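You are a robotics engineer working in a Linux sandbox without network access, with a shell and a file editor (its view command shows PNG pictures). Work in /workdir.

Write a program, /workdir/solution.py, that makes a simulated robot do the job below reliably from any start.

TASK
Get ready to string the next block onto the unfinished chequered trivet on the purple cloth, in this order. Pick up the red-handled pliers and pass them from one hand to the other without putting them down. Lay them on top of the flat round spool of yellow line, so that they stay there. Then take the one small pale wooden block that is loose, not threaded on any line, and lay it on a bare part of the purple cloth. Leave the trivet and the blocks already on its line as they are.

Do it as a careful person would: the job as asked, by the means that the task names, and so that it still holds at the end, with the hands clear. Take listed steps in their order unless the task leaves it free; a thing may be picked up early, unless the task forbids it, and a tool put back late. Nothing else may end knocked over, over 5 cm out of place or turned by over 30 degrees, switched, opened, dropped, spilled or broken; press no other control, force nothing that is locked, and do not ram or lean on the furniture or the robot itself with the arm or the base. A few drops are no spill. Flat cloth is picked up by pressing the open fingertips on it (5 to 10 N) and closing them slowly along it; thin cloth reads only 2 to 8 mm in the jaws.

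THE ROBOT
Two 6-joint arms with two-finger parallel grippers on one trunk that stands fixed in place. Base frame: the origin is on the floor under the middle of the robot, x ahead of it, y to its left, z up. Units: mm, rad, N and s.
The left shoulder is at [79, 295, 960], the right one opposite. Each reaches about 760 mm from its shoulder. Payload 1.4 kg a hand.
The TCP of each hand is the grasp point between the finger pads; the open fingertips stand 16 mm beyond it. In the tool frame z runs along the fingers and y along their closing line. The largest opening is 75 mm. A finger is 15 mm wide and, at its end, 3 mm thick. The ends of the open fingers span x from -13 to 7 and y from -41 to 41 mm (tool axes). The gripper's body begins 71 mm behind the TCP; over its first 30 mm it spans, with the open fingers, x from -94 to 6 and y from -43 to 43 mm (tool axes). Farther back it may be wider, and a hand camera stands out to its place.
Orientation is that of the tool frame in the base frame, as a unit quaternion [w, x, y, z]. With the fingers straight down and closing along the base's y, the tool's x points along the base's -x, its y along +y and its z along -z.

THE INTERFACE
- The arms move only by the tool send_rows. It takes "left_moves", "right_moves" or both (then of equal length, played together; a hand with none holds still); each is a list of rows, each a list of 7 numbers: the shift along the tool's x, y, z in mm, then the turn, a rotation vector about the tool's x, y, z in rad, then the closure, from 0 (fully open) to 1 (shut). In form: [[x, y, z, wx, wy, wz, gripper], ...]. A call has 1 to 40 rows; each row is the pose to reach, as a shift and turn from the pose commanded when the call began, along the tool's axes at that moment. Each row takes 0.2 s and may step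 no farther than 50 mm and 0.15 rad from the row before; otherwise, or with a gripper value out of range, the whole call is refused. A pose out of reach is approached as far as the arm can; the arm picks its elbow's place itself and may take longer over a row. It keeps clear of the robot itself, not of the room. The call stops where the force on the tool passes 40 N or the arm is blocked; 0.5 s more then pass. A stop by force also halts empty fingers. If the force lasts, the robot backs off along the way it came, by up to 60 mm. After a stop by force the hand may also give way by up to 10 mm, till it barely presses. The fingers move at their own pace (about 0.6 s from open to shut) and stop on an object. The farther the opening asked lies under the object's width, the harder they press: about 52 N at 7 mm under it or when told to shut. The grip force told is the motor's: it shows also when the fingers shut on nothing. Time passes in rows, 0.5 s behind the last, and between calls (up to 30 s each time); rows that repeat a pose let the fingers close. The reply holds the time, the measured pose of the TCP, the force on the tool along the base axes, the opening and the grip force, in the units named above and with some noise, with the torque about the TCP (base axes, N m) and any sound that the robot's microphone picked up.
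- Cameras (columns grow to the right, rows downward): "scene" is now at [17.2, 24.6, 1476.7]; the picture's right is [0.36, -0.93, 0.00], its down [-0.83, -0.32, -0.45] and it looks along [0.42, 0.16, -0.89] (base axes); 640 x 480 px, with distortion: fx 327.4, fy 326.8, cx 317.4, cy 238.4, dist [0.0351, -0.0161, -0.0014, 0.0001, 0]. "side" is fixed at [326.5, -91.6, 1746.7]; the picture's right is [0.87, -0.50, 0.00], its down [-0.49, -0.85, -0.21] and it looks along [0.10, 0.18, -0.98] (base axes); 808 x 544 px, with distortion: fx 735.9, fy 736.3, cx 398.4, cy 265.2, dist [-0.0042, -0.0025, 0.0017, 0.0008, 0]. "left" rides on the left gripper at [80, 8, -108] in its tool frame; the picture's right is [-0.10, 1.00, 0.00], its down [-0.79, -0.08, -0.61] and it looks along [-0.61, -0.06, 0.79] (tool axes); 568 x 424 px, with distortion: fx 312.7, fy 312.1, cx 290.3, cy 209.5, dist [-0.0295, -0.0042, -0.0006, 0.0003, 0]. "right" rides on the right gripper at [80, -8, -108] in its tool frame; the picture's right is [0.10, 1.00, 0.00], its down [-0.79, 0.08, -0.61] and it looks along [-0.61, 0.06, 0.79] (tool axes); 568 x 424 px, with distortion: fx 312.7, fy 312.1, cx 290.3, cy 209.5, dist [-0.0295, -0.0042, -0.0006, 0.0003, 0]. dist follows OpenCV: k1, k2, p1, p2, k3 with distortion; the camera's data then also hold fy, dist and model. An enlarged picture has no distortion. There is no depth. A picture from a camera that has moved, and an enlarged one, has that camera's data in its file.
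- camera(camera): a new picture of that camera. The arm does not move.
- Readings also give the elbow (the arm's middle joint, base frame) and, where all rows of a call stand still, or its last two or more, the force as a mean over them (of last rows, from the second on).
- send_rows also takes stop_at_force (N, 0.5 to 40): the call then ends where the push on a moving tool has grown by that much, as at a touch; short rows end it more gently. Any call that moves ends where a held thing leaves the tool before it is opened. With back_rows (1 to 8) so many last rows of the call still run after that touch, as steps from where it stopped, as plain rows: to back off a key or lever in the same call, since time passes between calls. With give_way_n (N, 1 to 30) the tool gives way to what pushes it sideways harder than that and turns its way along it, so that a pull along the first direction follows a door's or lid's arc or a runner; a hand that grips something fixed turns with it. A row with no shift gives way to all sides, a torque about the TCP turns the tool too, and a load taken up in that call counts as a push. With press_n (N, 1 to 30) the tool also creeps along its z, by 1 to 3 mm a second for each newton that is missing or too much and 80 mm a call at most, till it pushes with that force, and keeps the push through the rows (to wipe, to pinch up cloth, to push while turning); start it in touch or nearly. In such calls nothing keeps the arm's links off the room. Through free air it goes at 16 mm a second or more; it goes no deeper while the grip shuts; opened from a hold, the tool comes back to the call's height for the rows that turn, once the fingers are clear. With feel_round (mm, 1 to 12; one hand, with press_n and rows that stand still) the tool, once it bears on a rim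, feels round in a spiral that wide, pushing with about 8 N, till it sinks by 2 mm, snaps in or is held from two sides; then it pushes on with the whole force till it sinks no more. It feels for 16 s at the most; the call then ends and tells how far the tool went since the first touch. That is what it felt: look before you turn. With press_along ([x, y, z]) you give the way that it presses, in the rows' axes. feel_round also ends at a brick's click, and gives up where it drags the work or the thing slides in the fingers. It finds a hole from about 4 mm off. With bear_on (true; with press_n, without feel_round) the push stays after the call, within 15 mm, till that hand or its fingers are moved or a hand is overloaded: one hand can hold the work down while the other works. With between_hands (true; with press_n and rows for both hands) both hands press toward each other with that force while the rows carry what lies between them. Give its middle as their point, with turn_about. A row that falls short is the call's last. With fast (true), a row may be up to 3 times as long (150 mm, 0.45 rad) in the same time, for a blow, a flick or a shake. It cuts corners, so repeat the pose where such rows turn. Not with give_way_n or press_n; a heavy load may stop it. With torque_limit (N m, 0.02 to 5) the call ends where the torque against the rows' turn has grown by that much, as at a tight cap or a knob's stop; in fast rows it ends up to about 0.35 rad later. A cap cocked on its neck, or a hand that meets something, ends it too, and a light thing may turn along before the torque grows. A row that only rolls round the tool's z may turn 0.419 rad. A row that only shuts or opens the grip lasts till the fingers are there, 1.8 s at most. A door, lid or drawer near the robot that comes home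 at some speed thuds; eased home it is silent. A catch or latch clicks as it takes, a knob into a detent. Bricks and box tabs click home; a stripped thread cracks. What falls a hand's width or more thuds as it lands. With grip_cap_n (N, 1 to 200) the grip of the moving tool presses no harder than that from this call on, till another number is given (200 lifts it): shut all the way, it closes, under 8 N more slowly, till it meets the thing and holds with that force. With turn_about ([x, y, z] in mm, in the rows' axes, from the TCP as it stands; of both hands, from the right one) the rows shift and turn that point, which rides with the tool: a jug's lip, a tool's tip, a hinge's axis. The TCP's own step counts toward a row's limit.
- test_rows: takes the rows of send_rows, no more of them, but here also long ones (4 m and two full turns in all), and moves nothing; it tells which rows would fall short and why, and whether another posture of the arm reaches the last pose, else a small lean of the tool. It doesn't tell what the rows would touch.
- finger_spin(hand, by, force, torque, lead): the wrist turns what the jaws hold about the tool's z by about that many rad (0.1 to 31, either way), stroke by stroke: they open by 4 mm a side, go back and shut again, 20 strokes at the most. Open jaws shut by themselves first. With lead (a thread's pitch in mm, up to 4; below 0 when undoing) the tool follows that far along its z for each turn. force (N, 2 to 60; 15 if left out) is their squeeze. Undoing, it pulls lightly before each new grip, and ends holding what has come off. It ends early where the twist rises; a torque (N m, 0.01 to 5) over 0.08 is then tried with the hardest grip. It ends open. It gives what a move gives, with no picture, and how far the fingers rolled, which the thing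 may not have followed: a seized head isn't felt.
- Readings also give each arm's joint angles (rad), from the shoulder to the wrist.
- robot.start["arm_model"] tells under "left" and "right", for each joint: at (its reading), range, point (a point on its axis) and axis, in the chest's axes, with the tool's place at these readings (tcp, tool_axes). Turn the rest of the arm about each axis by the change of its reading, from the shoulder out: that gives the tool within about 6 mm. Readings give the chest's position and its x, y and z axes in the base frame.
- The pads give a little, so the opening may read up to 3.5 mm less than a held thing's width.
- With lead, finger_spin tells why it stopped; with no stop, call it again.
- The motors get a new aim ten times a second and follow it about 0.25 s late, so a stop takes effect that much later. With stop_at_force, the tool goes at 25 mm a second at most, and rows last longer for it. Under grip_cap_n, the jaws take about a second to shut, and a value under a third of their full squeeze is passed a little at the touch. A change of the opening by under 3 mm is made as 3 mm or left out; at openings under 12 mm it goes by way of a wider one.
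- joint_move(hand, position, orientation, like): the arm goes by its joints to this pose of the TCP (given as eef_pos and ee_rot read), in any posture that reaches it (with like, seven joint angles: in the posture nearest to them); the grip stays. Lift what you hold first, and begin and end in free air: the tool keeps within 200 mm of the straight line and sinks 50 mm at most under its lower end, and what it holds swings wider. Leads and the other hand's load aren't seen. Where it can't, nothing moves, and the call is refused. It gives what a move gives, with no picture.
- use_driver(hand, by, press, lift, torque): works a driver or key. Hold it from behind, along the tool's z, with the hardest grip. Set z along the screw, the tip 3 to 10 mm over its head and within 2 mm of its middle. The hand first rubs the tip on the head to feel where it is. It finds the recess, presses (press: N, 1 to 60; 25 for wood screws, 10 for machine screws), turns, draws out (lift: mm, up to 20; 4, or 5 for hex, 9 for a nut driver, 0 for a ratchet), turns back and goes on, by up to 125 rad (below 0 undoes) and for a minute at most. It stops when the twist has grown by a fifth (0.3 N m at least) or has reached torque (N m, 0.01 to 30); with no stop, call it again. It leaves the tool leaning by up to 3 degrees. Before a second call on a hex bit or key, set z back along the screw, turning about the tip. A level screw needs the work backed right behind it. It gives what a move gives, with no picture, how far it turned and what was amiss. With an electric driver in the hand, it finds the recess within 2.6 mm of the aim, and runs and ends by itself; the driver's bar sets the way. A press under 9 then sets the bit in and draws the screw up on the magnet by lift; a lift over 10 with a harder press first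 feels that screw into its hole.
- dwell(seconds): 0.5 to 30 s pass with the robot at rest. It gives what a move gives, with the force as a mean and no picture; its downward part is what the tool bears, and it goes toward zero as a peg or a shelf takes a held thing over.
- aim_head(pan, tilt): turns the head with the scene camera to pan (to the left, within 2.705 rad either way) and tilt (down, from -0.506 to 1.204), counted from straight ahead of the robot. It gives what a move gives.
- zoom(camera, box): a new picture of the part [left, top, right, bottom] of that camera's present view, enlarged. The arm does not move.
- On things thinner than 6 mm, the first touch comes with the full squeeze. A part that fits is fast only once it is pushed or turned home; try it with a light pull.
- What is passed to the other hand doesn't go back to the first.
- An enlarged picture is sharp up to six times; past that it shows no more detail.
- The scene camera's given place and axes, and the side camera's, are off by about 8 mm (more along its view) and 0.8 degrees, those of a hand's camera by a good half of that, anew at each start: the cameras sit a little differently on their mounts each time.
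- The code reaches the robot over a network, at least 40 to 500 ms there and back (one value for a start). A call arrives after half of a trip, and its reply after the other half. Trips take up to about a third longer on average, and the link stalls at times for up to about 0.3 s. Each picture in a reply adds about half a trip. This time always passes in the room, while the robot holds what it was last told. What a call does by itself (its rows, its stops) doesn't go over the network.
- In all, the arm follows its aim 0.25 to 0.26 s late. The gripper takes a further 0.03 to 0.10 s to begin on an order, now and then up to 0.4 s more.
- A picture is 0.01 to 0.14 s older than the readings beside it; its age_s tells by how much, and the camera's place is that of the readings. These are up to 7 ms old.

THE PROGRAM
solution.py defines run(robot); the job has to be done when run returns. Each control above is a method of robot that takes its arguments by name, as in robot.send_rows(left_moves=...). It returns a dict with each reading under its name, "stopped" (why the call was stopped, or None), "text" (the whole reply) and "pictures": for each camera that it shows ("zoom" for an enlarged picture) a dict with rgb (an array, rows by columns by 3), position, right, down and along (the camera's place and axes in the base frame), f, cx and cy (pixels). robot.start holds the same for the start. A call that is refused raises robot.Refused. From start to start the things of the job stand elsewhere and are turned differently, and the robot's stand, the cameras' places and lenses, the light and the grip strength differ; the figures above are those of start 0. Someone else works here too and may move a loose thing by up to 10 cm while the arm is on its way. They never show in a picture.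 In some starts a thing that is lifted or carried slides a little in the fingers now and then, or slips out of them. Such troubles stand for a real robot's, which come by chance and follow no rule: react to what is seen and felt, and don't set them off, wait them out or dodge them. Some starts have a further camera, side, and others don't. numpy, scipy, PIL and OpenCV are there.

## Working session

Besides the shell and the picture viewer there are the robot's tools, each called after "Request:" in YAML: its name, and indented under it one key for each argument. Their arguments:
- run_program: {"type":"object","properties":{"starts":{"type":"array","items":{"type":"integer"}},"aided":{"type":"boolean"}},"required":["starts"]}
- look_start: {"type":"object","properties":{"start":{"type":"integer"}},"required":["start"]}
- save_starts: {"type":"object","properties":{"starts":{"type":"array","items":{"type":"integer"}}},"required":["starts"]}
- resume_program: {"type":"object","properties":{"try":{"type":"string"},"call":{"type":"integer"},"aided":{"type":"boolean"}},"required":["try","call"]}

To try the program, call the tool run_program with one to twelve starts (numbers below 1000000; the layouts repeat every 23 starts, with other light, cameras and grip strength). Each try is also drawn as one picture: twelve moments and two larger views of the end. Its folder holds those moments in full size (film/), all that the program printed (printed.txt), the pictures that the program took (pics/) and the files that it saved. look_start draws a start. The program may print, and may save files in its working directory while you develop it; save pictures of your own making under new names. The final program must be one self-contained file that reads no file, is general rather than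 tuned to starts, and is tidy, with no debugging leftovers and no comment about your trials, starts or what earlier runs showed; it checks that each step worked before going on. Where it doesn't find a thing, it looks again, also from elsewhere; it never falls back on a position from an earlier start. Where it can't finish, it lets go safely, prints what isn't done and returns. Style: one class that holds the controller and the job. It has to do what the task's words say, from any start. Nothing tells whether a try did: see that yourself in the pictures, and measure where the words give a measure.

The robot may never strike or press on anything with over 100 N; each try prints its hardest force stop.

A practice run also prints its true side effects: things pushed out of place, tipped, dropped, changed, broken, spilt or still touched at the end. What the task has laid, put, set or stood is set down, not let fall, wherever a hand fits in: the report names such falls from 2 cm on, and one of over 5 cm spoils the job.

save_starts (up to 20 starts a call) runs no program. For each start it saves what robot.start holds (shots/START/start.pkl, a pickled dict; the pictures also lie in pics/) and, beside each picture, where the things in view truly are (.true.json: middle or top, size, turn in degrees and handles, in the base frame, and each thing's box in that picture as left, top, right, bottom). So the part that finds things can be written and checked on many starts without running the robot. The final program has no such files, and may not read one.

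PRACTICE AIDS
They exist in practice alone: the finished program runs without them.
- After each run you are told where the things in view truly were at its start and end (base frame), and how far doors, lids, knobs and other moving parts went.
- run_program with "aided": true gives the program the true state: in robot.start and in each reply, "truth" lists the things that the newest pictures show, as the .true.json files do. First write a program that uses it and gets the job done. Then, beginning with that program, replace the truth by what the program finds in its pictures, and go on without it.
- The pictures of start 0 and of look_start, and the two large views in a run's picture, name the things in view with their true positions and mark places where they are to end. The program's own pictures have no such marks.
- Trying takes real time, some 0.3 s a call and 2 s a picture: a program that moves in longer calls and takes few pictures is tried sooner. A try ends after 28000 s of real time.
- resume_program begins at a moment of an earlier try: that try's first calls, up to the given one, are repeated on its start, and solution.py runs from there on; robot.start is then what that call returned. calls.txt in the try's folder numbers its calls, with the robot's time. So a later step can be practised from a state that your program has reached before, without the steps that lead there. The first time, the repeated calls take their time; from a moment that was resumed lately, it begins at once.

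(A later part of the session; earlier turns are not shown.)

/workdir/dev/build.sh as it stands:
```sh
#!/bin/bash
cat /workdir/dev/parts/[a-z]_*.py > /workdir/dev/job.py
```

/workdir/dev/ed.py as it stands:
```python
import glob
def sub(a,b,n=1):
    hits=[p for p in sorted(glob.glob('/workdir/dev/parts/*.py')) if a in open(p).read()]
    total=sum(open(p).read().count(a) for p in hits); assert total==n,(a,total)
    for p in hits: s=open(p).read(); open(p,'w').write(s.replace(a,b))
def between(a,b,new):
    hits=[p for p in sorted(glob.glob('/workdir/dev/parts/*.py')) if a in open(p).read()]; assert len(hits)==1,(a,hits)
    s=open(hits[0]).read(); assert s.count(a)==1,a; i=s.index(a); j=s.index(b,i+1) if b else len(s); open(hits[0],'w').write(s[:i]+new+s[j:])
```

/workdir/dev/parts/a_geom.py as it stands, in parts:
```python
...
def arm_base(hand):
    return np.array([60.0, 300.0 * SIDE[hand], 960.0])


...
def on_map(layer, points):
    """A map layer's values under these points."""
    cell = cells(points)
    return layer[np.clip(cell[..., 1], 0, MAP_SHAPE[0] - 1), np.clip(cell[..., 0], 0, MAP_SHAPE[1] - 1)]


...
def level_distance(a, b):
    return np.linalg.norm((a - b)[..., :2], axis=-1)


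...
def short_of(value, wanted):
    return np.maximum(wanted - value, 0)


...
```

```bash
cd /workdir; cat dev/parts/e_plan.py; cat dev/t14.py
```

```text
    # ------------------------------------------------------------------------------------------ choosing poses
    # Each plan gives (cost, tool pose, opening, ...) for a thing's pose; the cost is inf where it can't be done.

    def approach_cost(self, hand, poses, opening, held, wanted_gap):
        """Cost of working at these poses and of coming down to them."""
        cost = 0.4 * angle_between(poses[1], self.pose(hand)[1])
        wanted_room = 15 + 5 * (WEIGHTS[held[0]] if held else 0)
        for distance in (0, 30, HOVER):
            q, room = self.solve(hand, backed_off(poses, distance))
            gap = self.clearance(hand, q, opening, held, landing=True)
            cost = cost + np.where((room < 2) | (gap < 4), np.inf, (short_of(room, wanted_room) / 10) ** 2
                                   + (short_of(gap, wanted_gap) / 7) ** 2)
        return cost

    def laying(self, hand, place, held=None):
        """How to lay what the hand holds, or would hold, on a place; the opening is that for letting go."""
        name, grip = held = held or self.held[hand]
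        yaw, pitch, lean = grid_of(np.radians(np.arange(0, 360, 10)), [0, -0.8, 0.8, -1.6, 1.6, -2.6, 2.6], [0, -1.3, 1.3])
        slant = np.stack([lean, pitch, 0 * yaw], 1)
        axes = turned(yaw[:, None] * UP) @ grip[1].T @ turned(slant * SLANTS[name])
        poses = place[0] - axes @ placed(grip, BALANCE[name][None])[0], axes
        span = placed(poses, span_of(held))
        opening = self.opening(hand) + RELEASE if held is self.held[hand] else {"pliers": 60, "block": 35}[name]
        feet = np.concatenate([span, placed(poses, fingertips(opening - RELEASE))], 1)
        lowest = np.where(level_distance(feet, place[0]) < SPOOL_RADIUS, feet[..., 2], np.inf).min(1)
        poses[0][:, 2] += place[0][2] - lowest
        cost = self.approach_cost(hand, poses, opening, held, 18) + dot(slant, slant)
        if name == "block":
            cost += (short_of(on_map(distance_from(self.trivet), span).min(1), 16) / 6) ** 2
        else:
            cost += (short_of(on_map(self.off_clutter, span).min(1), 25) / 9) ** 2
            if self.places["block"] and self.places["cloth"]:
                block = self.places["block"][0]
                ways = [off_segment(span, block, block + 160 * unit((end - block) * [1, 1, 0])).min(1)
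                        for end in (self.places["cloth"][0], arm_base(self.nearest_hand("cloth")))]
                cost += (short_of(np.min(ways, 0), 70) / 16) ** 2
        return *cheapest(cost, poses), opening

    def laying_costs(self, hand, name, place, spots, flips, tilts):
        """What laying a thing would cost after each grasp: so far along it, with the hand so turned and so tilted."""
        grasps, index = np.unique(np.stack(np.broadcast_arrays(spots, flips, tilts), 1), axis=0, return_inverse=True)
        grips = (inverse(standing(np.array([spot, 0, 0]), pointing_down(flip, tilt), 0, -ORIGIN_HEIGHT[name]))
                 for spot, flip, tilt in grasps)
        return np.array([self.laying(hand, place, (name, grip))[0] for grip in grips])[index.ravel()]

    def nearest_hand(self, name):
        return min(SIDE, key=lambda hand: level_distance(self.places[name][0], arm_base(hand)))

    def pliers_grasp(self, hand, pliers):
        """How to take lying pliers, if it can be with their handles in view.

        The first hand takes the head and leaves their middle free for the second.  A grip on the head also shuts them.
        """
        flip, tilt, lean, skew = grid_of([0, np.pi], np.radians(np.arange(-30, 46, 7.5)),
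                                         [0, -0.12, 0.12, -0.22, 0.22], [0, -0.25, 0.25])
        yaw = yaw_of(pliers) + flip + skew
        axes = turned(lean[:, None] * heading(yaw)) @ pointing_down(yaw, tilt)
        awkward = flip + ((tilt * np.cos(flip) - 0.15) / 0.45) ** 2 + (lean / 0.08) ** 2 + (skew / 0.15) ** 2
        plans = []
        for spot, extra in ({-18: 0, 0: 1, -40: 1.5, 50: 3} if self.taker else {50: 0, -45: 3, -62: 6}).items():
            opening = 55.0 if spot > 30 else FULL_OPENING
            poses = standing(placed(pliers, np.array([[spot, 0, 0]]))[0], axes, opening, pliers[0][2] - PLIERS_HALF_HEIGHT)
            cost = self.approach_cost(hand, poses, opening, None, 25) + awkward + extra
            if spot < 30:
                cost += (self.gape * (HINGE[0] - spot) / 4) ** 2 if self.gape * (HINGE[0] - spot) < 14 else np.inf
            cost[(spot * np.cos(flip) <= 0) & (tilt < -0.3)] = np.inf     # the gripper's body would come down on them
            if self.taker and cost.min() < np.inf:
                good = cost < cost.min() + 8
                cost[good] += self.laying_costs(hand, "pliers", self.places["spool"], spot, flip[good], tilt[good])
                cost[~good] = np.inf
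            plans.append((*cheapest(cost, poses), opening))
        return min(plans, key=lambda plan: plan[0])

    def taking(self, taker, held_at, lean):
        """How to take pliers from a hand that holds them so far along and leans so far towards their nose.

        The pose is given against the pliers' far face, and the fingers go a little deeper than on a table.
        The hands should form a V, since the wrists reach their ends where the hands face each other squarely.
        """
        spots = [spot for spot in (0, -22, -40, 50) if abs(spot - held_at) > 30]
        spot, flip, tilt = grid_of(spots, [0, np.pi], np.radians(np.arange(-14, 29, 7)))
        cost = (self.laying_costs(taker, "pliers", self.places["spool"], spot, flip, tilt) + flip + (tilt / 0.5) ** 2
                + ((spot + 20) / 18) ** 2 + (short_of(np.abs(spot - held_at), 46) / 4) ** 2
                + (short_of(np.abs(lean + tilt * np.cos(flip)), 0.55) / 0.25) ** 2)
        return cheapest(cost, standing(spot[:, None] * [1.0, 0, 0], pointing_down(flip, tilt), 0, -PLIERS_HALF_HEIGHT - 4.5))

    def meeting(self, giver, taker, grip):
        """Where the giver offers the pliers: low over bare table, with room for the taker to adjust to them."""
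        pliers = self.held[giver][1]
        stances = compose(compose(pliers, TURNED_OVER), backed_off(grip, np.array([[0], [STAND_OFF]])))
        errors = turned(0.13 * np.array([[1, 0, 0], [-1, 0, 0], [0, 1, 0], [0, -1, 0]]))
        adjusted = stances[0], stances[1] @ errors
        free = self.free
        if self.places["block"]:
            free = np.minimum(free, 30 + distance_from(footprint("block", self.places["block"])))

        def offers(choices):
            yaw, tilt, roll = choices[..., 3:].T
            axes = pointing_down(SIDE[giver] * (yaw - np.pi / 2), np.pi / 2 + tilt) @ turned(SIDE[giver] * roll[..., None] * UP)
            return choices[..., :3] - axes @ pliers[0], axes

        def cost(choices):
            offer = offers(choices)
            total = (0.5 * choices[:, 3] ** 2 + choices[:, 4] ** 2 + ((choices[:, 2] - TABLE) / 70) ** 2
                     + (short_of(on_map(free, choices[:, :3]), 75) / 30) ** 2)
            for hand, poses in ((giver, (offer[0][None], offer[1][None])), (taker, compose(offer, stances))):
                q, room = self.solve(hand, poses)
                gap = self.clearance(hand, q, FULL_OPENING, self.held[hand])
                total += ((short_of(room, 18) / 5) ** 2 + (short_of(gap, 50) / 10) ** 2).sum(0)
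            room = self.solve(taker, compose(offer, (adjusted[0][..., None, :], adjusted[1][..., None, :, :])))[1]
            return total + (short_of(room.min((0, 1)), 12) / 4) ** 2

        searches = [minimise(cost, [520, 30, 880, 0, 0, roll], [90, 90, 25, 0.4, 0.2, 0.3], rounds=18)
                    for roll in (-1.4, 0, 1.4)]
        return offers(min(searches, key=lambda search: search[1])[0])

    def block_grasp(self, hand, block):
        """How to take the lying block so that it can be laid on the cloth."""
        flip, skew, tilt = grid_of([0, np.pi], np.radians(np.arange(-18, 19, 6)), np.radians(np.arange(-20, 43, 4)))
        awkward = (skew / 0.2) ** 2 + (tilt / 0.6) ** 2 + self.laying_costs(hand, "block", self.places["cloth"], 0, 0, tilt)
        plans = []
        for across, width in ((0, BLOCK[1]), (np.pi / 2, BLOCK[0])):
            opening = width + 22
            poses = standing(block[0], pointing_down(yaw_of(block) + across + flip + skew, tilt), opening, TABLE)
            plans.append((*cheapest(self.approach_cost(hand, poses, opening, None, 18) + awkward + across, poses), opening))
        return min(plans, key=lambda plan: plan[0])

    def block_pull(self, hand, block):
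        """How to hook shut fingers over a far block's edge and slide it nearer; the plan ends with the way to slide it."""
        away = block[0] - arm_base(hand)
        yaw, tilt, roll, veer, length, beyond = grid_of(
            np.arctan2(away[1], away[0]) + np.radians([-30, -15, 0, 15, 30]), np.radians(np.arange(32, 61, 4)),
            [-np.pi / 2, np.pi / 2], np.radians([-18, 0, 18]), [50, 75, 100], [5, 8, 12])
        axes = pointing_down(yaw, tilt) @ turned(roll[:, None] * UP)
        far_edge = (heading(yaw) @ block[1] @ HULLS["block"].T).max(1)
        tip_height = short_of(beyond * np.tan(np.radians(80) - tilt), BLOCK[2])
        poses = standing(block[0] + (far_edge + beyond)[:, None] * heading(yaw) - 7 * axes[..., 2], axes, 0, TABLE + tip_height)
        way = -length[:, None] * heading(yaw + veer)
        goal = block[0] + way + short_of(BLOCK[2] / np.tan(np.radians(80) - tilt), beyond)[:, None] * heading(yaw)
        reach = level_distance(goal, arm_base(self.nearest_hand("cloth")))
        cost = (self.approach_cost(hand, poses, 0, None, 15) + self.approach_cost(hand, (poses[0] + way, axes), 0, None, 15)
                + (np.maximum(reach - 600, 0) / 18) ** 2 + (short_of(on_map(self.free, goal), 55) / 12) ** 2
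                + (short_of(on_map(self.free, goal - way / 2), 30) / 5) ** 2
                + (veer / 0.3) ** 2 + length / 60 + (tilt / 0.9) ** 2 + ((12 - beyond) / 3.5) ** 2)
        return *cheapest(cost, poses), 0.0, way[np.argmin(cost)]
import sys; sys.path.insert(0,'/workdir/dev')
from harness import *
def meet(j,g,t,grip):
    res=[]; m=job.minimise
    def spy(*a,**k):
        r=m(*a,**k); res.append(r); return r
    job.minimise=spy; offer=j.meeting(g,t,grip); job.minimise=m
    b=min(res,key=lambda r:r[1]); pl=j.held[g][1]; far=compose(pl,TURNED_OVER)
    qs=[j.solve(h,compose(offer,pose)) for h,pose in [(g,ID)]+[(t,compose(far,backed_off(grip,d))) for d in(0,STAND_OFF)]]
    return '%s %.1f free %.0f rooms %s q5 %s'%(b[0],b[1],on_map(j.free,b[0][:3]),np.array([r for q,r in qs]).round(),np.array([q[4] for q,r in qs]))
if __name__=='__main__':
  for run in sys.argv[1:]:
    j=offline(run,0)
    for fg,tg,ft,tt in [(0,-5,0,0),(0,10,0,10),(0,15,0,21),(0,22,0,28),(0,30,0,35),(180,0,0,28),(180,20,0,0),(180,20,0,20),(180,20,180,20)]:
        j.held['left']=('pliers',inverse(standing(np.array([50.,0,0]),pointing_down(np.radians(fg),np.radians(tg)),0,-8)))
        grip=standing(np.array([-22.,0,0]),pointing_down(np.radians(ft),np.radians(tt)),0,-12.5)
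        t0=time.time(); print(run,fg,tg,ft,tt,meet(j,'left','right',grip),'%.1fs'%(time.time()-t0))
```

```bash
cd /workdir; cat dev/parts/d_motion.py
```

```text
class Job:
    """Drives the robot through the job."""

    def __init__(self, robot):
        self.robot = robot
        self.state = robot.start
        self.command = {hand: self.reading(hand) for hand in SIDE}   # the pose that each arm was last told
        self.trim = {hand: np.zeros(6) for hand in SIDE}             # shift and turn that commands need on top
        self.offset = {hand: np.zeros(6) for hand in SIDE}           # true shift and turn against the reading
        self.mount = {hand: [] for hand in SIDE}                     # measurements of its camera's shift on the mount
        self.hue = {hand: MAT_HUE for hand in SIDE}                  # of the mat, in that hand's camera
        self.asked = {hand: FULL_OPENING for hand in SIDE}           # the opening last asked for
        self.held = {hand: None for hand in SIDE}                    # name and pose in the tool frame
        self.places = dict.fromkeys([*OUTLINES, "cloth"])            # poses of the lying things, None if unknown
        self.last_known = {}                                         # where each of them was last known to be
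        self.seen_by = {}                                            # which hand last saw each of them
        self.gape = 0.0                                              # how far open the pliers lie
        self.mat_yaw = 0.0
        self.eye = None                                              # where the map was seen from
        self.table = self.bare = self.trivet = self.clutter = np.zeros(MAP_SHAPE, bool)   # masks on the map
        self.relief = np.full(MAP_SHAPE, TABLE + CLUTTER_HEIGHT)     # top of whatever stands on the table
        self.free = np.zeros(MAP_SHAPE)                              # distance to those things and the table's edge
        self.off_clutter = np.zeros(MAP_SHAPE)                       # distance to those that are not part of the job
        self.taker = None                                            # the hand that the pliers were passed to
        self.laid = {"pliers": False, "block": False}

    # ------------------------------------------------------------------------------------------ the arms

    def reading(self, hand):
        w, x, y, z = self.state[hand + "_ee_rot"]
        return np.array(self.state[hand + "_eef_pos"], float), Rotation.from_quat([x, y, z, w]).as_matrix()

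    def joints(self, hand):
        return np.delete(np.array(self.state[hand + "_joint angles"], float), 2)

    def opening(self, hand):
        return self.state[hand + "_opening"]

    def pose(self, hand):
        """Where the hand is believed to be."""
        return offset_pose(self.reading(hand), self.offset[hand])

    def solve(self, hand, pose):
        """Joint readings at which the hand truly has this pose, and the room left to the arm's limits."""
        return solve_arm(hand, offset_pose(pose, -self.offset[hand]))

    def clearance(self, hand, q, opening, held, landing=False):
        """The least gap from the hand and what it holds to the table's things and the robot's own body.

        In landing, the fingertips and what they hold may rest on whatever is under them.
        """
        pose, (shoulder, elbow, wrist, knuckle) = forward(hand, q)
        pose = offset_pose(pose, self.offset[hand])
        hull = hand_hull(opening)
        body, feet = placed(pose, hull), placed(pose, np.vstack([fingertips(opening), span_of(held)]))
        points = np.concatenate([body, feet], -2) - self.offset[hand][:3] * [1, 1, 0]
        housings = np.stack([wrist, knuckle], -2)
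        underfoot = feet[..., 2] - on_map(self.relief, feet)
        gaps = [body[..., 2] - on_map(self.relief, body), np.where(landing & (underfoot > -3), np.inf, underfoot),
                housings[..., 2] - on_map(self.relief, housings) - 50, off_plate(points), off_plate(housings) - 50,
                off_segment(points, arm_base(hand) - 70 * UP, arm_base(hand)) - 60,
                off_segment(points, shoulder, elbow) - 45,
                off_segment(points[..., np.flatnonzero(hull[:, 0] > 40), :], elbow, wrist) - 40]
        return np.concatenate(gaps, -1).min(-1)

    def gap_to_other_arm(self, hand, q):
        pose, (_, elbow, wrist, knuckle) = forward(hand, q)
        own = np.vstack([hand_hull(self.opening(hand))[::3], fingertips(self.opening(hand)), span_of(self.held[hand])])
        points = np.concatenate([placed(pose, own), np.stack([wrist, knuckle, (elbow + wrist) / 2], -2)], -2)
        other = OTHER[hand]
        pose, chain = forward(other, self.joints(other))
        palm, camera_root, camera = placed(pose, np.array([[-35, 0, -45.0], [0, 0, -115], [95, 0, -115]]))
        links = [(a, b, 75) for a, b in zip(chain, chain[1:] + (palm,))] + [(camera_root, camera, 35)]
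        if self.held[other]:
            links.append((*placed(pose, span_of(self.held[other])[[0, -1]]), 40))
        return np.min([off_segment(points, a, b).min(-1) - radius for a, b, radius in links], 0)

    def send(self, hand, poses, **options):
        """Plays commanded poses as rows.  False if the call was stopped or fell short."""
        shifts, axes = compose(inverse(self.command[hand]), poses)
        rows = [np.zeros(6)]
        for goal in np.hstack([shifts, turn_of(axes)]):
            step = goal - rows[-1]
            parts = int(max(np.linalg.norm(step[:3]) / 48, np.linalg.norm(step[3:]) / 0.145)) + 1
            rows += list(np.linspace(rows[-1], goal, parts + 1)[1:])
        rows, closure = rows[:41], 1 - self.asked[hand] / FULL_OPENING
        self.state = self.robot.send_rows(**{hand + "_moves": [[*map(float, row), closure] for row in rows[1:]]}, **options)
        for side in SIDE:
            if self.held[side] and self.opening(side) < 2.5:
                self.last_known[self.held[side][0]], self.held[side] = self.pose(side)[0], None
        if self.state["stopped"]:
            self.command[hand], self.trim[hand] = self.reading(hand), np.zeros(6)
            return False
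        reached, short = rows[-1], re.search(FELL_SHORT, self.state["text"])
        if short:
            reached, step = rows[int(short[1])], rows[int(short[1])] - rows[int(short[1]) - 1]
            missing = np.array([float(short[2]), float(short[3])]) / (np.linalg.norm(step.reshape(2, 3), axis=1) + [1, 0.01])
            reached = reached - min(missing.max(), 1) * step
        self.command[hand] = compose(self.command[hand], (reached[:3], turned(reached[3:])))
        return not short

    def follow(self, hand, path, pace, learn=True):
        """Follows a path of joint readings at about pace mm a row, easing in and out.

        Each joint is led by its friction's play and by the load's sag; what error is left trims later commands.
        """
        (positions, axes), _ = forward(hand, path)
        efforts = np.max([np.linalg.norm(np.diff(positions, axis=0), axis=1) / pace,
                          angle_between(axes[:-1], axes[1:]) / 0.08, np.abs(np.diff(path, axis=0)).max(1) / 0.08], 0)
        done = np.concatenate([[0], np.cumsum(efforts + 1e-6)])
        legs = np.linspace(0, done[-1], int(done[-1] / 23) + 2)
        weight = WEIGHTS[self.held[hand][0]] if self.held[hand] else 0.0
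        last, lead = path[0], np.zeros(6)
        for begin, end in zip(legs, legs[1:]):
            share = np.linspace(0, 1, int(1.5 * (end - begin)) + 3)[1:]
            at = begin + (end - begin) * share ** 2 * (3 - 2 * share)
            aims = np.stack([np.interp(at, done, joint) for joint in path.T], 1)
            for aim in aims:
                moves = np.abs(aim - last) > 2e-3
                lead, last = np.where(moves, np.sign(aim - last), lead), np.where(moves, aim, last)
                aim += lead * play(hand, aim) - sag(hand, aim, weight)
            if not self.send(hand, offset_pose(forward(hand, aims)[0], self.trim[hand])):
                return False
        if learn:
            position, reached = self.reading(hand)
            error = np.concatenate([positions[-1] - position, turn_of(axes[-1] @ reached.T)])
            limit = np.repeat([25, 0.08], 3)
            self.trim[hand] = np.clip(self.trim[hand] + 0.5 * error, -limit, limit)
        return True

    def line(self, hand, goal, pace=10, learn=True, start=None):
        """Goes straight to a pose, from the hand's own or from the one that it is pressing towards."""
        position, axes = start or self.pose(hand)
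        share = np.linspace(0, 1, 16)[:, None]
        path, room = self.solve(hand, (position + share * (goal[0] - position),
                                       turned(share * turn_of(goal[1] @ axes.T)) @ axes))
        return room[3:].min() > -2 and self.follow(hand, path, pace, learn)

    def travel(self, hand, goal):
        """Goes to a pose along a curve in joint space that keeps clear of everything, and a load over bare table."""
        start, (end, room) = self.joints(hand), self.solve(hand, goal)
        share = np.linspace(0, 1, 31)[:, None]
        bows = np.hstack([3 * share * (1 - share) ** 2, 3 * share ** 2 * (1 - share)])

        def paths(bends):
            return start + share * (end - start) + bows @ bends.reshape(-1, 2, 6)

        def gaps(q):
            return np.minimum(self.clearance(hand, q, self.opening(hand), self.held[hand]),
                              self.gap_to_other_arm(hand, q))

        def cost(bends):
            q = paths(bends)
            positions, gap = forward(hand, q)[0][0], gaps(q)
            fall = short_of(on_map(self.free, positions), 50) / 12 + (positions[..., 2] - TABLE) / 60
            return (np.linalg.norm(np.diff(positions, axis=1), axis=2).sum(1) / 100
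                    + np.linalg.norm(np.diff(q, axis=1), axis=2).sum(1) + bool(self.held[hand]) * fall.mean(1)
                    + (short_of(gap, 40) ** 2).mean(1) / 30 + short_of(gap.min(1), least + 4)
                    + short_of(joint_room(q), 6).mean(1) * 3 + short_of(joint_room(q), 0).max(1) * 5)

        if room < 0 or gaps(end) < -8:
            return False
        least = min(gaps(np.stack([start, end])).min(), 28) - 8
        for spread in (0.2, 0.7):
            path = paths(minimise(cost, np.zeros(12), spread, rounds=12, count=80)[0])[0]
            if gaps(path).min() >= least:
                return self.follow(hand, path, 16 if self.held[hand] else 30)
        return False

    def rise(self, hand):
        """Draws the hand back from the table, as far as it needs to and has room to."""
        distances = np.arange(0, 91, 10.0)
        poses = backed_off(self.pose(hand), distances)
        q, room = self.solve(hand, poses)
        gap = self.clearance(hand, q, self.opening(hand), self.held[hand])
        goal = cheapest(short_of(gap, 50) + 10 * short_of(room, 1) + 2 * short_of(room, 8) + distances / 100, poses)[1]
        return np.linalg.norm(goal[0] - poses[0][0]) < 1 or self.line(hand, goal, pace=7)

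    def park(self, hand):
        """Takes an empty hand out of the way of the other one and of the head's view."""
        position, yaw = PARKING[hand]
        if not self.held[hand] and np.linalg.norm(self.pose(hand)[0] - position) > 40:
            self.rise(hand)
            self.travel(hand, (position, pointing_down(yaw, 0.1)))

    def grip(self, hand, opening, force=200):
        """Sets the opening and waits for the fingers."""
        self.asked[hand] = float(np.clip(opening, 0, FULL_OPENING))
        position, axes = self.command[hand]
        self.send(hand, (position[None], axes[None]), grip_cap_n=force)

    # ------------------------------------------------------------------------------------------ the cameras

    def picture(self, camera, box=None):
        reply = self.robot.camera(camera=camera) if box is None else self.robot.zoom(camera=camera, box=box)
        picture = dict(reply["pictures"][camera if box is None else "zoom"])
        axes = np.stack([picture["right"], picture["down"], picture["along"]], 1)
        picture["pose"] = np.array(picture["position"], float), turned(turn_of(axes))
        return picture

    def hand_picture(self, hand):
        """A picture of a hand's camera, posed in the tool frame.  Open fingers show how the camera truly sits."""
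        picture = self.picture(hand)
        if not self.holder("pliers"):
            self.hue[hand] = hue_of_mat(picture["rgb"], self.hue[hand])
        picture["layers"] = colour_layers(picture["rgb"], self.hue[hand])
        position, axes = picture["pose"] = compose(inverse(self.reading(hand)), picture["pose"])
        if self.opening(hand) > 30 and not self.held[hand]:
            (shift, _), match, _ = fit_outline(picture, finger_outline(self.opening(hand)), (np.zeros(3), np.eye(3)),
                                               [4, 4, 4, 0, 0, 0], 1.5)
            if match > 0.5:
                self.mount[hand].append(-shift)
        picture["pose"] = position + np.median(self.mount[hand] or [np.zeros(3)], 0), axes
        return hidden(picture, gripper_pieces(self.opening(hand)))

    def look(self, hand):
        """A hand picture of the table, placed in the base frame after levelling the hand by the mat's weave."""
        picture = self.hand_picture(hand)
        if self.held[hand]:
            self.check_grip(hand, picture)
            picture = hidden(picture, pieces_of(self.held[hand]))
        self.offset[hand] = weave_offset(picture, self.reading(hand), self.mat_yaw, self.offset[hand])
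        return dict(picture, pose=compose(self.pose(hand), picture["pose"]))

    def check_grip(self, hand, picture):
        """Measures how held pliers sit in the fingers, for they may slide or swing."""
        name, pose = self.held[hand] or (None, None)
        if name == "pliers":
            for seen, match, share in fit_held_pliers(picture, pose, [4, 4, 4, 0.05, 0.06, 0.1], pads_on(pose)):
                if match > 0.65 and share > 0.25 and (np.abs(pads_on(seen)) < [90, 7, 18]).all():
                    self.held[hand] = name, seen
                    break

    def survey(self):
        """Maps the table with the head's camera and notes where the things lie."""
        for hand in SIDE:
            self.park(hand)
        self.state = self.robot.aim_head(pan=0.25, tilt=1.0)
        pictures = [self.picture("scene")]
        for column, row in project(pictures[0], SURVEY_SPOTS).astype(int).tolist():
            pictures.append(self.picture("scene", [column - 110, row - 82, column + 110, row + 83]))
        plan = plan_view(pictures)
        plan["layers"] = colour_layers(plan["rgb"], hue_of_mat(plan["rgb"], MAT_HUE))
        mat = largest(grown(blur(plan["layers"]["mat"], 2.5) > 0.5, -2))
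        if self.eye is None:
            self.eye, self.mat_yaw = plan["pose"][0], weave_yaw(plan, mat)
            self.table = filled(largest(grown(mat, -8)), convex=True)
        plan = masked(plan, ~grown(grown(mat, 16), -14) & (MAP_GRID[..., 0] < PLATE[1, 0] + 50))   # the plate hides that
        self.places["cloth"] = self.places["cloth"] or self.find_cloth(plan)
        if not any(self.held.values()):
            things = filled(grown(self.table, -14) & ~grown(mat, 2)) & ~grown(self.bare | self.trivet, 6)
            self.clutter = grown(grown(things, -8), 8)
        self.seen_by.clear()
        self.note("spool", self.find(plan, "spool", self.where("spool")) or self.places["spool"])
        if not self.holder("pliers"):
            pliers = self.find(plan, "pliers", self.where("pliers"))
            if self.laid["pliers"] and pliers and self.off_centre(pliers) > WELL_LAID + 10:
                self.laid = dict.fromkeys(self.laid, False)
            self.note("pliers", pliers or self.laid["pliers"] and self.places["pliers"] or None)
        if not self.holder("block"):
            self.note("block", self.find(plan, "block", self.where("block")))

    def find_cloth(self, picture):
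        """Maps the cloth and what lies on it, if all of it is in view.  Gives its barest spot, or None."""
        purple = blur(np.nan_to_num(sample(picture, picture["layers"]["cloth"], MAP_GRID)), 1) > 0.4
        cloth = filled(largest(grown(purple, 2)), convex=True)
        if cloth.sum() * MAP_CELL ** 2 < 0.85 * CLOTH_AREA:
            return None
        self.bare, self.trivet = cloth & purple, grown(grown(cloth & ~purple, -3), 3)
        return best_spot(blur(distance_from(~self.bare), 4)) + 2 * UP, np.eye(3)

    def find(self, picture, name, where):
        """The pose of a thing in a picture, or None.  Once passed, the pliers may also lie on the spool."""
        if name == "cloth":
            return self.find_cloth(picture)
        spool = self.places["spool"]
        if name == "pliers" and self.taker and spool:
            pliers = find_thing(picture, name, where & grown(footprint("spool", spool), 40), spool[0][2])
            if pliers and self.off_centre(pliers) < SPOOL_RADIUS:
                return pliers
        pose = find_thing(picture, name, where)
        if pose and name == "pliers":
            self.gape = gape_of(picture, pose)
        return pose

    def off_centre(self, pliers):
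        """How far the pliers' balance point is from the middle of the spool's top; inf if they lie lower."""
        spool = self.places["spool"][0]
        return level_distance(placed(pliers, BALANCE["pliers"][None])[0], spool) if pliers[0][2] > spool[2] else np.inf

    def where(self, name):
        """The part of the map where it is worth looking for a thing."""
        near = within(arm_base("left"), 790) | within(arm_base("right"), 790)
        where = near & (distance_from(self.table) < 60) & ~grown(self.trivet, 3)
        if name == "block":
            where &= self.table & ~self.clutter & (distance_from(self.trivet) > 14)
            for other in ("spool", "pliers"):
                if self.places[other]:
                    where &= ~footprint(other, self.places[other])
        return where

    def note(self, name, pose):
        """Puts a thing on the map, or takes it off, and works out the relief anew."""
        self.places[name] = pose
        if pose:
            self.last_known[name] = pose[0]
        if pose and name in ("spool", "pliers"):
            self.clutter = grown(grown(self.clutter & (distance_from(footprint(name, pose)) > 18), -8), 8)
        raised = MAP_GRID + CLUTTER_HEIGHT * UP - self.eye
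        rims = on_map(self.clutter, self.eye + raised * (TABLE - self.eye[2]) / raised[..., 2:])
        solids = [(self.trivet, 11), (self.clutter | rims, CLUTTER_HEIGHT)]
        if self.places["spool"]:
            solids.append((footprint("spool", self.places["spool"]), SPOOL_HEIGHT))
        if self.laid["pliers"]:
            solids.append((footprint("pliers", self.places["pliers"]), SPOOL_HEIGHT + 2 * PLIERS_HALF_HEIGHT))
        distances = [distance_from(mask) for mask, _ in solids]
        self.relief = TABLE + np.max([height * (distance < 4 + height / 4)
                                      for distance, (_, height) in zip(distances, solids)], 0)
        self.off_clutter = distances[1]
        self.free = np.min(distances + [0.6 * (distance_from(~self.table) - 50)], 0)

    def lookouts(self, hand, name):
        """Poses from which a hand sees the table piece by piece, beginning where a thing was last known to be."""
        spots = level_grid(MAP_ORIGIN + 70, 150, (9, 6), TABLE).reshape(-1, 3)
        spots = spots[on_map(self.table, spots) & (level_distance(spots, arm_base(hand)) < 720)]
        first = self.last_known.get(name, arm_base(hand) + [180, 0, 0]) * [1, 1, 0] + TABLE * UP
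        veer, tilt, distance = grid_of([0, -0.6, 0.6], np.radians(np.arange(-40, 46, 5)), [130, 170])
        for spot in [first, *spots[np.argsort(level_distance(spots, first))][:7]]:
            away = spot - arm_base(hand)
            axes = pointing_down(np.arctan2(away[1], away[0]) + veer, tilt)
            poses = spot - distance[:, None] * axes[..., 2], axes
            q, room = self.solve(hand, poses)
            gap = self.clearance(hand, q, self.opening(hand), self.held[hand])
            cost, pose = cheapest(np.where((room > 6) & (gap > 35), veer ** 2 + (tilt + 0.2) ** 2 - distance / 200, np.inf), poses)
            if cost < np.inf:
                yield spot, pose

    def locate(self, name):
        """Finds a thing that is not on the map: from the head and, failing that, from the hands."""
        if not self.places[name]:
            self.survey()
        spot = self.last_known.get(name, SURVEY_SPOTS[0])
        hands = sorted(SIDE, key=lambda side: level_distance(spot, arm_base(side)))
        for hand in [side for side in hands if self.held[side]] or hands:
            for spot, pose in self.lookouts(hand, name):
                if self.places[name]:
                    return True
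                if self.travel(hand, pose):
                    self.note(name, self.find(self.look(hand), name, self.where(name) & within(spot, 220)))
            if not self.places[name]:
                self.park(hand)
        return bool(self.places[name])

    def align(self, expected, seen):
        """Shifts the hands against the map, so that a thing seen from one of them is where the map has it."""
        for hand in SIDE:
            self.offset[hand][:2] += (expected[0] - seen[0])[:2]

    def sight(self, hand, name):
        """Looks at a thing or a place from a hand and notes where it is.  False if it is not to be seen.

        At a hand's first sight, a small difference from the map is put down to the cameras, not to the thing.
        """
        picture, expected = self.look(hand), self.places[name]
        first, self.seen_by[name] = self.seen_by.get(name) != hand, hand
        if name == "table":
            return True
        if name == "cloth":
            seen = track_cloth(picture, self.bare, expected)
            if seen:
                self.align(expected, seen)
            elif first:
                self.note(name, None)
            return bool(self.places[name])
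        if not first and share_in_view(picture, name, expected) < LEAST_SHARE[name]:
            return True
        seen = track_thing(picture, name, expected, 14 if first else 6)
        if not seen:
            seen = self.find(picture, name, self.where(name) & within(expected[0], 170))
        if not (seen or first) and seems_there(picture, name, expected):
            return True
        if seen and name == "pliers":
            self.gape = gape_of(picture, seen)
        if seen and first and level_distance(seen[0], expected[0]) < 34:
            self.align(expected, seen)
            seen = np.append(expected[0][:2], seen[0][2]), seen[1]
        self.note(name, seen)
        return bool(seen)
```

```bash
cd /workdir; ls runs | tail -20; python - <<'E'
import sys; sys.path.insert(0,'/workdir/dev')
from ed import *
sub('''                     + (short_of(on_map(free, choices[:, :3]), 75) / 30) ** 2)
''','''                     + (short_of(on_map(free, choices[:, :3]), 75) / 30) ** 2
                     + (short_of(560, level_distance(choices[:, :3], arm_base(taker))) / 50) ** 2)
''')
sub('''"""Where the giver offers the pliers: low over bare table, with room for the taker to adjust to them."""''',
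'''"""Where the giver offers the pliers: low over bare table in the taker's reach, with room for it to adjust."""''')
E
grep -n "def short_of" -A3 dev/parts/a_geom.py; dev/build.sh; python dev/t14.py 019_1 019_18 019_21
```

```text
014_start9
015_start12
015_start13
015_start14
015_start15
015_start16
015_start17
016_start0
017_start0
017_start12
017_start13
017_start15
018_start12
019_start1
019_start18
019_start19
019_start2
019_start20
019_start21
019_start22
227:def short_of(value, wanted):
228-    return np.maximum(wanted - value, 0)
229-
230-
019_1 0 -5 0 0 [512.    39.19 895.93  -0.01   0.02   0.89] 3.9 free 90 rooms [17. 43. 24.] q5 [0.2  0.47 0.28] 1.1s
019_1 0 10 0 10 [523.81  20.29 901.45   0.23   0.15  -1.39] 4.3 free 75 rooms [18. 39. 21.] q5 [0.44 0.42 0.24] 1.0s
019_1 0 15 0 21 [528.11  25.13 883.11   0.31  -0.04  -1.8 ] 3.3 free 80 rooms [33. 42. 41.] q5 [0.49 0.63 0.45] 1.0s
019_1 0 22 0 28 [521.68  21.25 880.45   0.53  -0.09  -1.79] 3.2 free 74 rooms [36. 43. 43.] q5 [0.74 0.66 0.46] 1.0s
019_1 0 30 0 35 [525.54  21.05 877.76   0.69  -0.15  -1.79] 3.1 free 75 rooms [38. 40. 47.] q5 [0.94 0.75 0.55] 1.0s
019_1 180 0 0 28 [522.77  21.95 889.13   0.18   0.03   1.42] 3.5 free 76 rooms [18. 51. 40.] q5 [0.42 0.63 0.44] 1.0s
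019_1 180 20 0 0 [490.19  72.66 894.59   0.28  -0.13  -2.19] 4.0 free 77 rooms [17. 44. 25.] q5 [0.41 0.47 0.29] 1.0s
019_1 180 20 0 20 [563.73  -9.4  918.26  -0.1    0.07   1.89] 10.2 free 65 rooms [10. 29. 12.] q5 [0.14 0.32 0.16] 1.0s
019_1 180 20 180 20 [513.27  30.24 874.72   0.29  -0.03  -1.93] 2.8 free 82 rooms [18. 43. 53.] q5 [0.51 0.73 0.56] 1.0s
019_18 0 -5 0 0 [496.12  83.37 912.17   0.08   0.01   0.97] 5.0 free 72 rooms [17. 43. 25.] q5 [0.21 0.46 0.28] 1.0s
019_18 0 10 0 10 [517.97  81.77 887.     0.31   0.09  -1.49] 5.5 free 65 rooms [17. 42. 25.] q5 [0.38 0.45 0.28] 0.9s
019_18 0 15 0 21 [487.1   77.49 884.54   0.44   0.01  -1.73] 3.4 free 71 rooms [19. 50. 41.] q5 [0.52 0.64 0.45] 0.9s
019_18 0 22 0 28 [491.71  82.09 885.01   0.67  -0.04  -1.72] 3.6 free 72 rooms [18. 48. 42.] q5 [0.76 0.65 0.46] 0.9s
019_18 0 30 0 35 [481.27  69.24 881.83   0.83  -0.12  -1.77] 3.5 free 67 rooms [18. 44. 50.] q5 [1.01 0.73 0.53] 0.8s
019_18 180 0 0 28 [483.41  78.82 890.02   0.27  -0.03   1.29] 3.6 free 73 rooms [18. 36. 43.] q5 [0.4  0.66 0.46] 1.0s
019_18 180 20 0 0 [486.18  75.79 889.59   0.32  -0.05  -1.98] 4.2 free 70 rooms [18. 44. 26.] q5 [0.44 0.48 0.29] 1.0s
019_18 180 20 0 20 [ 526.51 -104.54  925.64   -0.28    0.11    1.61] 13.4 free 18 rooms [12. 30. 12.] q5 [0.16 0.34 0.16] 1.0s
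019_18 180 20 180 20 [487.28  78.9  891.84   0.34  -0.05  -1.78] 3.8 free 72 rooms [18. 39. 43.] q5 [0.46 0.78 0.61] 1.0s
019_21 0 -5 0 0 [548.03 -63.67 900.96  -0.14   0.16  -0.32] 5.0 free 48 rooms [18. 32. 22.] q5 [0.24 0.36 0.26] 0.9s
019_21 0 10 0 10 [537.26 -63.95 901.16   0.13   0.14  -1.55] 5.5 free 43 rooms [18. 34. 17.] q5 [0.48 0.38 0.21] 0.9s
019_21 0 15 0 21 [467.77 135.95 885.03   0.53  -0.03  -1.73] 4.0 free 66 rooms [18. 43. 43.] q5 [0.48 0.65 0.47] 1.0s
019_21 0 22 0 28 [440.98 137.25 891.16   0.75  -0.13  -1.81] 4.0 free 73 rooms [18. 35. 41.] q5 [0.72 0.68 0.5 ] 1.0s
019_21 0 30 0 35 [427.23 134.56 888.49   0.92  -0.22  -1.83] 3.9 free 74 rooms [18. 31. 37.] q5 [0.96 0.78 0.58] 1.0s
019_21 180 0 0 28 [532.81 -64.89 888.43   0.08   0.09   1.49] 4.9 free 40 rooms [23. 52. 32.] q5 [0.48 0.56 0.35] 0.9s
019_21 180 20 0 0 [428.99 141.03 898.62   0.46  -0.1   -2.1 ] 4.8 free 79 rooms [19. 43. 25.] q5 [0.43 0.47 0.29] 0.9s
019_21 180 20 0 20 [552.52 -71.61 926.23  -0.22   0.11   1.67] 10.0 free 45 rooms [12. 30. 13.] q5 [0.16 0.34 0.17] 0.9s
019_21 180 20 180 20 [548.61 -63.33 883.89   0.18  -0.04  -1.77] 4.1 free 48 rooms [35. 44. 43.] q5 [0.54 0.65 0.47] 1.0s
```

```bash
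cd /workdir; cat dev/parts/a_geom.py
```

```text
"""Pass the pliers from hand to hand, lay them on the spool, then lay the loose block on the cloth.

Lengths are in mm and angles in rad.  A pose is a pair (position, axes); the geometric helpers
take whole arrays of poses, so that many candidates can be judged at once.
"""
import re

import cv2
import numpy as np
from scipy.spatial.transform import Rotation

UP = np.array([0.0, 0.0, 1.0])
SIDE = {"left": 1, "right": -1}
OTHER = {"left": "right", "right": "left"}

# The robot.
UPPER_ARM, FOREARM, WRIST, HAND, TCP_OFFSET, ELBOW_BEND = 264.0, 252.2, 74.0, 166.3, 44.0, 0.2402
JOINT_LOW = np.array([-2.583, -1.536, 0.035, -1.536, 0.035, -2.059])
JOINT_HIGH = np.array([3.019, 2.059, 3.054, 1.536, 3.107, 2.059])
JOINT_PLAY = np.array([4, 12, 8, 4, 4, 5]) * 1e-3          # what friction holds each joint back by
JOINT_STIFFNESS = np.array([80, 80, 80, 12, 12, 12]) * 1e3   # N mm a rad
PLATE = np.array([[-70.0, -432.0, 830.0], [170.0, 432.0, 895.0]])   # the arms' mounting plate
FULL_OPENING = 75.0
PADS = np.array([-1.0, 0.0, 9.0])                           # where the pads meet a low thing (tool frame)
HOVER = 70.0                                                # how far off a hand stops to look before it comes down
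STAND_OFF = 90.0                                            # the same, before it takes something from the other hand
PRESS = 7.0                                                 # how far the soft arm is sent beyond a touch
EASE = 1.0                                                  # how far above that touch it is sent to ease off
RELEASE = 9.0                                               # how far the fingers open to let go
WELL_LAID = 25.0                                            # how far off the spool's middle the pliers may balance
TRIES = 9
FELL_SHORT = r"as far as the arm can: rows? (\d+).*?short by ([\d.]+) mm and ([\d.]+) rad"
PARKING = {"left": (np.array([130.0, 530, 960]), 1.27), "right": (np.array([290.0, -360, 960]), -0.25)}
SURVEY_SPOTS = np.array([[330, 400, 760.0], [620, 300, 760], [400, 0, 760], [680, -80, 760]])

# The things.
TABLE = 760.0
WEAVE = np.array([17.0, 14.87])                             # pitch of the table mat's tiles
BLOCK = np.array([25.0, 13.0, 8.0])
SPOOL_RADIUS, SPOOL_HEIGHT = 55.5, 22.0
HANDLE = np.array([[-82, 20.3, 6.7], [-60, 21, 6.65], [-40, 20.85, 6.7], [-25, 19.7, 6.8], [-12, 18.2, 7.05],
                   [-3, 16.8, 7.4], [4, 15.5, 8.2], [9, 14.7, 8.7], [13.5, 14, 8.3]])   # along it: place, offset, radius
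JAW = np.array([[40, 11.4, 0], [69.5, 12.5, 0], [87.5, 6.7, 0], [87.5, 0, 0]])   # one side of the pliers' head
HINGE = np.array([47.0, 0, 0])
GAPES = np.radians(np.arange(0, 37, 6))                     # how far open the pliers may lie
PLIERS_HALF_HEIGHT = 8.0
TURNED_OVER = np.zeros(3), np.diag([1.0, -1, -1])
CLOTH_AREA = 197.0 * 157.0
CLUTTER_HEIGHT = 33.0
MAT_HUE = 11.0
MAP_ORIGIN, MAP_CELL, MAP_SHAPE = np.array([100.0, -600.0]), 1.5, (900, 600)


def unit(vectors):
    return vectors / np.maximum(np.linalg.norm(vectors, axis=-1, keepdims=True), 1e-9)


def dot(a, b):
    return np.sum(a * b, axis=-1)


def heading(angle):
    """The level unit vector at this angle from the base's x."""
    return np.stack([np.cos(angle), np.sin(angle), np.zeros_like(angle)], -1)


def turned(vectors):
    """Rotation matrices of rotation vectors."""
    vectors = np.asarray(vectors, float)
    return Rotation.from_rotvec(vectors.reshape(-1, 3)).as_matrix().reshape(vectors.shape + (3,))


def turn_of(axes):
    """Rotation vectors of rotation matrices."""
    return Rotation.from_matrix(axes.reshape(-1, 3, 3)).as_rotvec().reshape(axes.shape[:-1])


def placed(pose, points):
    """Points given in the frame of a pose, in the frame that the pose is given in."""
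    return pose[0][..., None, :] + points @ np.swapaxes(pose[1], -1, -2)


def compose(outer, inner):
    return outer[0] + dot(outer[1], inner[0][..., None, :]), outer[1] @ inner[1]


def inverse(pose):
    axes = np.swapaxes(pose[1], -1, -2)
    return -dot(axes, pose[0][..., None, :]), axes


def pointing_down(yaw, tilt=0.0):
    """Tool axes with level jaws, the camera on the side opposite to yaw and the fingers tilted towards yaw."""
    yaw, tilt = np.broadcast_arrays(np.asarray(yaw, float), np.asarray(tilt, float))
    z = np.sin(tilt)[..., None] * heading(yaw) - np.cos(tilt)[..., None] * UP
    y = heading(yaw + np.pi / 2)
    return np.stack([np.cross(y, z), y, z], -1)


def arm_base(hand):
    return np.array([60.0, 300.0 * SIDE[hand], 960.0])


def forward(hand, q):
    """The tool's pose and the places of shoulder, elbow, wrist and hand joint at these joint angles."""
    side = SIDE[hand]
    out = heading(-side * q[..., 0])

    def link(pitch):
        return np.sin(pitch)[..., None] * out + np.cos(pitch)[..., None] * UP

    pitch = q[..., 1] + q[..., 2] + q[..., 3]
    shoulder = arm_base(hand) + 20 * out
    elbow = shoulder + UPPER_ARM * link(q[..., 1])
    wrist = elbow + FOREARM * link(q[..., 1] + q[..., 2] - ELBOW_BEND)
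    knuckle = wrist + WRIST * link(pitch)
    swing, roll = side * (q[..., 4:5] - np.pi / 2), -side * q[..., 5:6]
    z = np.cos(swing) * link(pitch) + np.sin(swing) * np.cross(UP, out)
    unrolled = link(pitch + np.pi / 2)
    x = np.cos(roll) * unrolled + np.sin(roll) * np.cross(z, unrolled)
    pose = knuckle + HAND * z + TCP_OFFSET * x, np.stack([x, np.cross(z, x), z], -1)
    return pose, (shoulder, elbow, wrist, knuckle)


def solve_arm(hand, pose):
    """Joint angles for a tool pose, and the room left to the arm's limits in mm (below 0: out of reach)."""
    side = SIDE[hand]
    x, z = pose[1][..., 0], pose[1][..., 2]
    knuckle = pose[0] - TCP_OFFSET * x - HAND * z - arm_base(hand)
    azimuth = np.arctan2(knuckle[..., 1], knuckle[..., 0])
    out = heading(azimuth)
    swing = np.arcsin(np.clip(dot(z, np.cross(UP, out)), -1, 1))
    pitch = np.arctan2(dot(z, out), z[..., 2]) % (2 * np.pi)
    ahead, above = dot(knuckle, out) - 20 - WRIST * np.sin(pitch), knuckle[..., 2] - WRIST * np.cos(pitch)
    span = np.hypot(ahead, above)
    bend = np.arccos(np.clip((span ** 2 - UPPER_ARM ** 2 - FOREARM ** 2) / (2 * UPPER_ARM * FOREARM), -1, 1))
    lean = np.arctan2(ahead, above) - np.arctan2(FOREARM * np.sin(bend), UPPER_ARM + FOREARM * np.cos(bend))
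    unrolled = np.cos(pitch)[..., None] * out - np.sin(pitch)[..., None] * UP
    roll = np.arctan2(dot(x, np.cross(z, unrolled)), dot(x, unrolled))
    elbow = bend + ELBOW_BEND
    q = np.stack([-side * azimuth, lean, elbow, pitch - lean - elbow, np.pi / 2 + side * swing, -side * roll], -1)
    return q, np.minimum(UPPER_ARM + FOREARM - span, joint_room(q))


def joint_room(q):
    """How far the joints are from their ends, as the way of a point 100 mm from the axis."""
    return 100 * np.minimum(q - JOINT_LOW, JOINT_HIGH - q).min(-1)


def sag(hand, q, weight):
    """How far a weight at the TCP (N) deflects each joint."""
    height = forward(hand, q)[0][0][..., 2:]
    nudged = forward(hand, q[..., None, :] + 1e-3 * np.eye(6))[0][0][..., 2]
    return -weight * (nudged - height) / 1e-3 / JOINT_STIFFNESS


def play(hand, q):
    """What friction holds each joint back by; the shoulder's grows as the arm reaches out."""
    shoulder, _, _, knuckle = forward(hand, q)[1]
    return JOINT_PLAY * [1, np.linalg.norm((knuckle - shoulder)[:2]) / 400, 1, 1, 1, 1]


def fingertips(opening):
    return np.array([[x, side * (opening / 2 + 1.5), 16.0] for side in (-1, 1) for x in (-8, 7)])


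def hand_hull(opening):
    """Points that span the gripper behind its fingertips, with its motor and camera (tool frame)."""
    finger = [(8, 17, -20), (9, 33, -55), (9, 33, -68), (-29, 7, -11), (-50, 10, -38), (-91, 10, -52)]
    points = [(x, side * (opening / 2 + y), z) for side in (-1, 1) for x, y, z in finger]
    points += [(x, y, z) for x in (-94, -44, 6) for y in (-43, 0, 43) for z in (-71, -100)]
    points += [(-44 + 34 * np.cos(a), 34 * np.sin(a), z) for a in np.arange(6) * np.pi / 3 for z in (-140, -185)]
    points += [(x, y, z) for y in (-22, 22) for x, z in ((103, -114), (84, -99), (90, -132))]
    return np.array(points + [(30, 0, -112), (57, 0, -112)], float)


def off_segment(points, start, end):
    """Distance of points from a segment."""
    start, along = start[..., None, :], (end - start)[..., None, :]
    share = np.clip(dot(points - start, along) / dot(along, along), 0, 1)
    return np.linalg.norm(points - start - share[..., None] * along, axis=-1)


def off_plate(points):
    """Distance of points from the mounting plate, below 0 inside it."""
    beyond = np.maximum(PLATE[0] - points, points - PLATE[1])
    return np.linalg.norm(np.maximum(beyond, 0), axis=-1) + np.minimum(beyond.max(-1), 0)


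def level_grid(corner, cell, shape, height):
    rows, columns = np.indices(shape)
    return np.stack([corner[0] + cell * columns, corner[1] + cell * rows, np.full(shape, height)], -1)


MAP_GRID = level_grid(MAP_ORIGIN, MAP_CELL, MAP_SHAPE, TABLE)


def cells(points):
    """Column and row of the map's cells under these points."""
    return np.rint((points[..., :2] - MAP_ORIGIN) / MAP_CELL).astype(np.int32)


def on_map(layer, points):
    """A map layer's values under these points."""
    cell = cells(points)
    return layer[np.clip(cell[..., 1], 0, MAP_SHAPE[0] - 1), np.clip(cell[..., 0], 0, MAP_SHAPE[1] - 1)]


def best_spot(layer):
    """The point of the table where a map layer is greatest."""
    return MAP_GRID[np.unravel_index(layer.argmax(), MAP_SHAPE)]


def level_distance(a, b):
    return np.linalg.norm((a - b)[..., :2], axis=-1)


def within(point, radius):
    """The map's cells near a point."""
    return level_distance(MAP_GRID, point) < radius


def angle_between(axes, other):
    return np.arccos(np.clip((np.sum(axes * other, axis=(-1, -2)) - 1) / 2, -1, 1))


def short_of(value, wanted):
    return np.maximum(wanted - value, 0)


def grid_of(*values):
    """Every combination of the values, one flat array for each."""
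    return [a.ravel() for a in np.meshgrid(*values)]


def cheapest(costs, poses):
    """The least cost and its pose."""
    i = np.argmin(costs)
    return costs[i], (poses[0][i], poses[1][i])


def minimise(cost, start, spread, rounds=12, count=200):
    """Cross-entropy search.  cost takes an array of candidates; gives the best one and its cost."""
    random = np.random.default_rng(0)
    best = mean = np.asarray(start, float)
    covariance = np.diag(np.square(np.broadcast_to(spread, best.shape)) + 1e-12)
    for _ in range(rounds):
        steps = random.standard_normal((count, len(best))) @ np.linalg.cholesky(covariance).T
        candidates = np.vstack([best, mean + steps])
        costs = cost(candidates)
        elite = candidates[np.argsort(costs)[:count // 8]]
        covariance = 0.25 * covariance + 0.75 * (elite - mean).T @ (elite - mean) / len(elite)
        best, mean = elite[0], elite.mean(0)
    return best, costs.min()


def yaw_of(pose):
    return np.arctan2(pose[1][..., 1, 0], pose[1][..., 0, 0])


def lying(x, y, yaw, height):
    """Level poses."""
    return np.stack(np.broadcast_arrays(x, y, height), -1).astype(float), turned(np.asarray(yaw)[..., None] * UP)


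def standing(spot, axes, opening, height):
    """Tool poses with the pads over a spot and the lowest fingertip at a height."""
    position = spot - axes @ PADS
    position[..., 2] = height - (axes[..., 2, :] @ fingertips(opening).T).min(-1)
    return position, axes


def backed_off(pose, distance):
    """A tool pose drawn back, half upward and half along the fingers."""
    position = pose[0] + np.asarray(distance)[..., None] * unit(UP - pose[1][..., 2])
    return position, np.broadcast_to(pose[1], position.shape + (3,))
```

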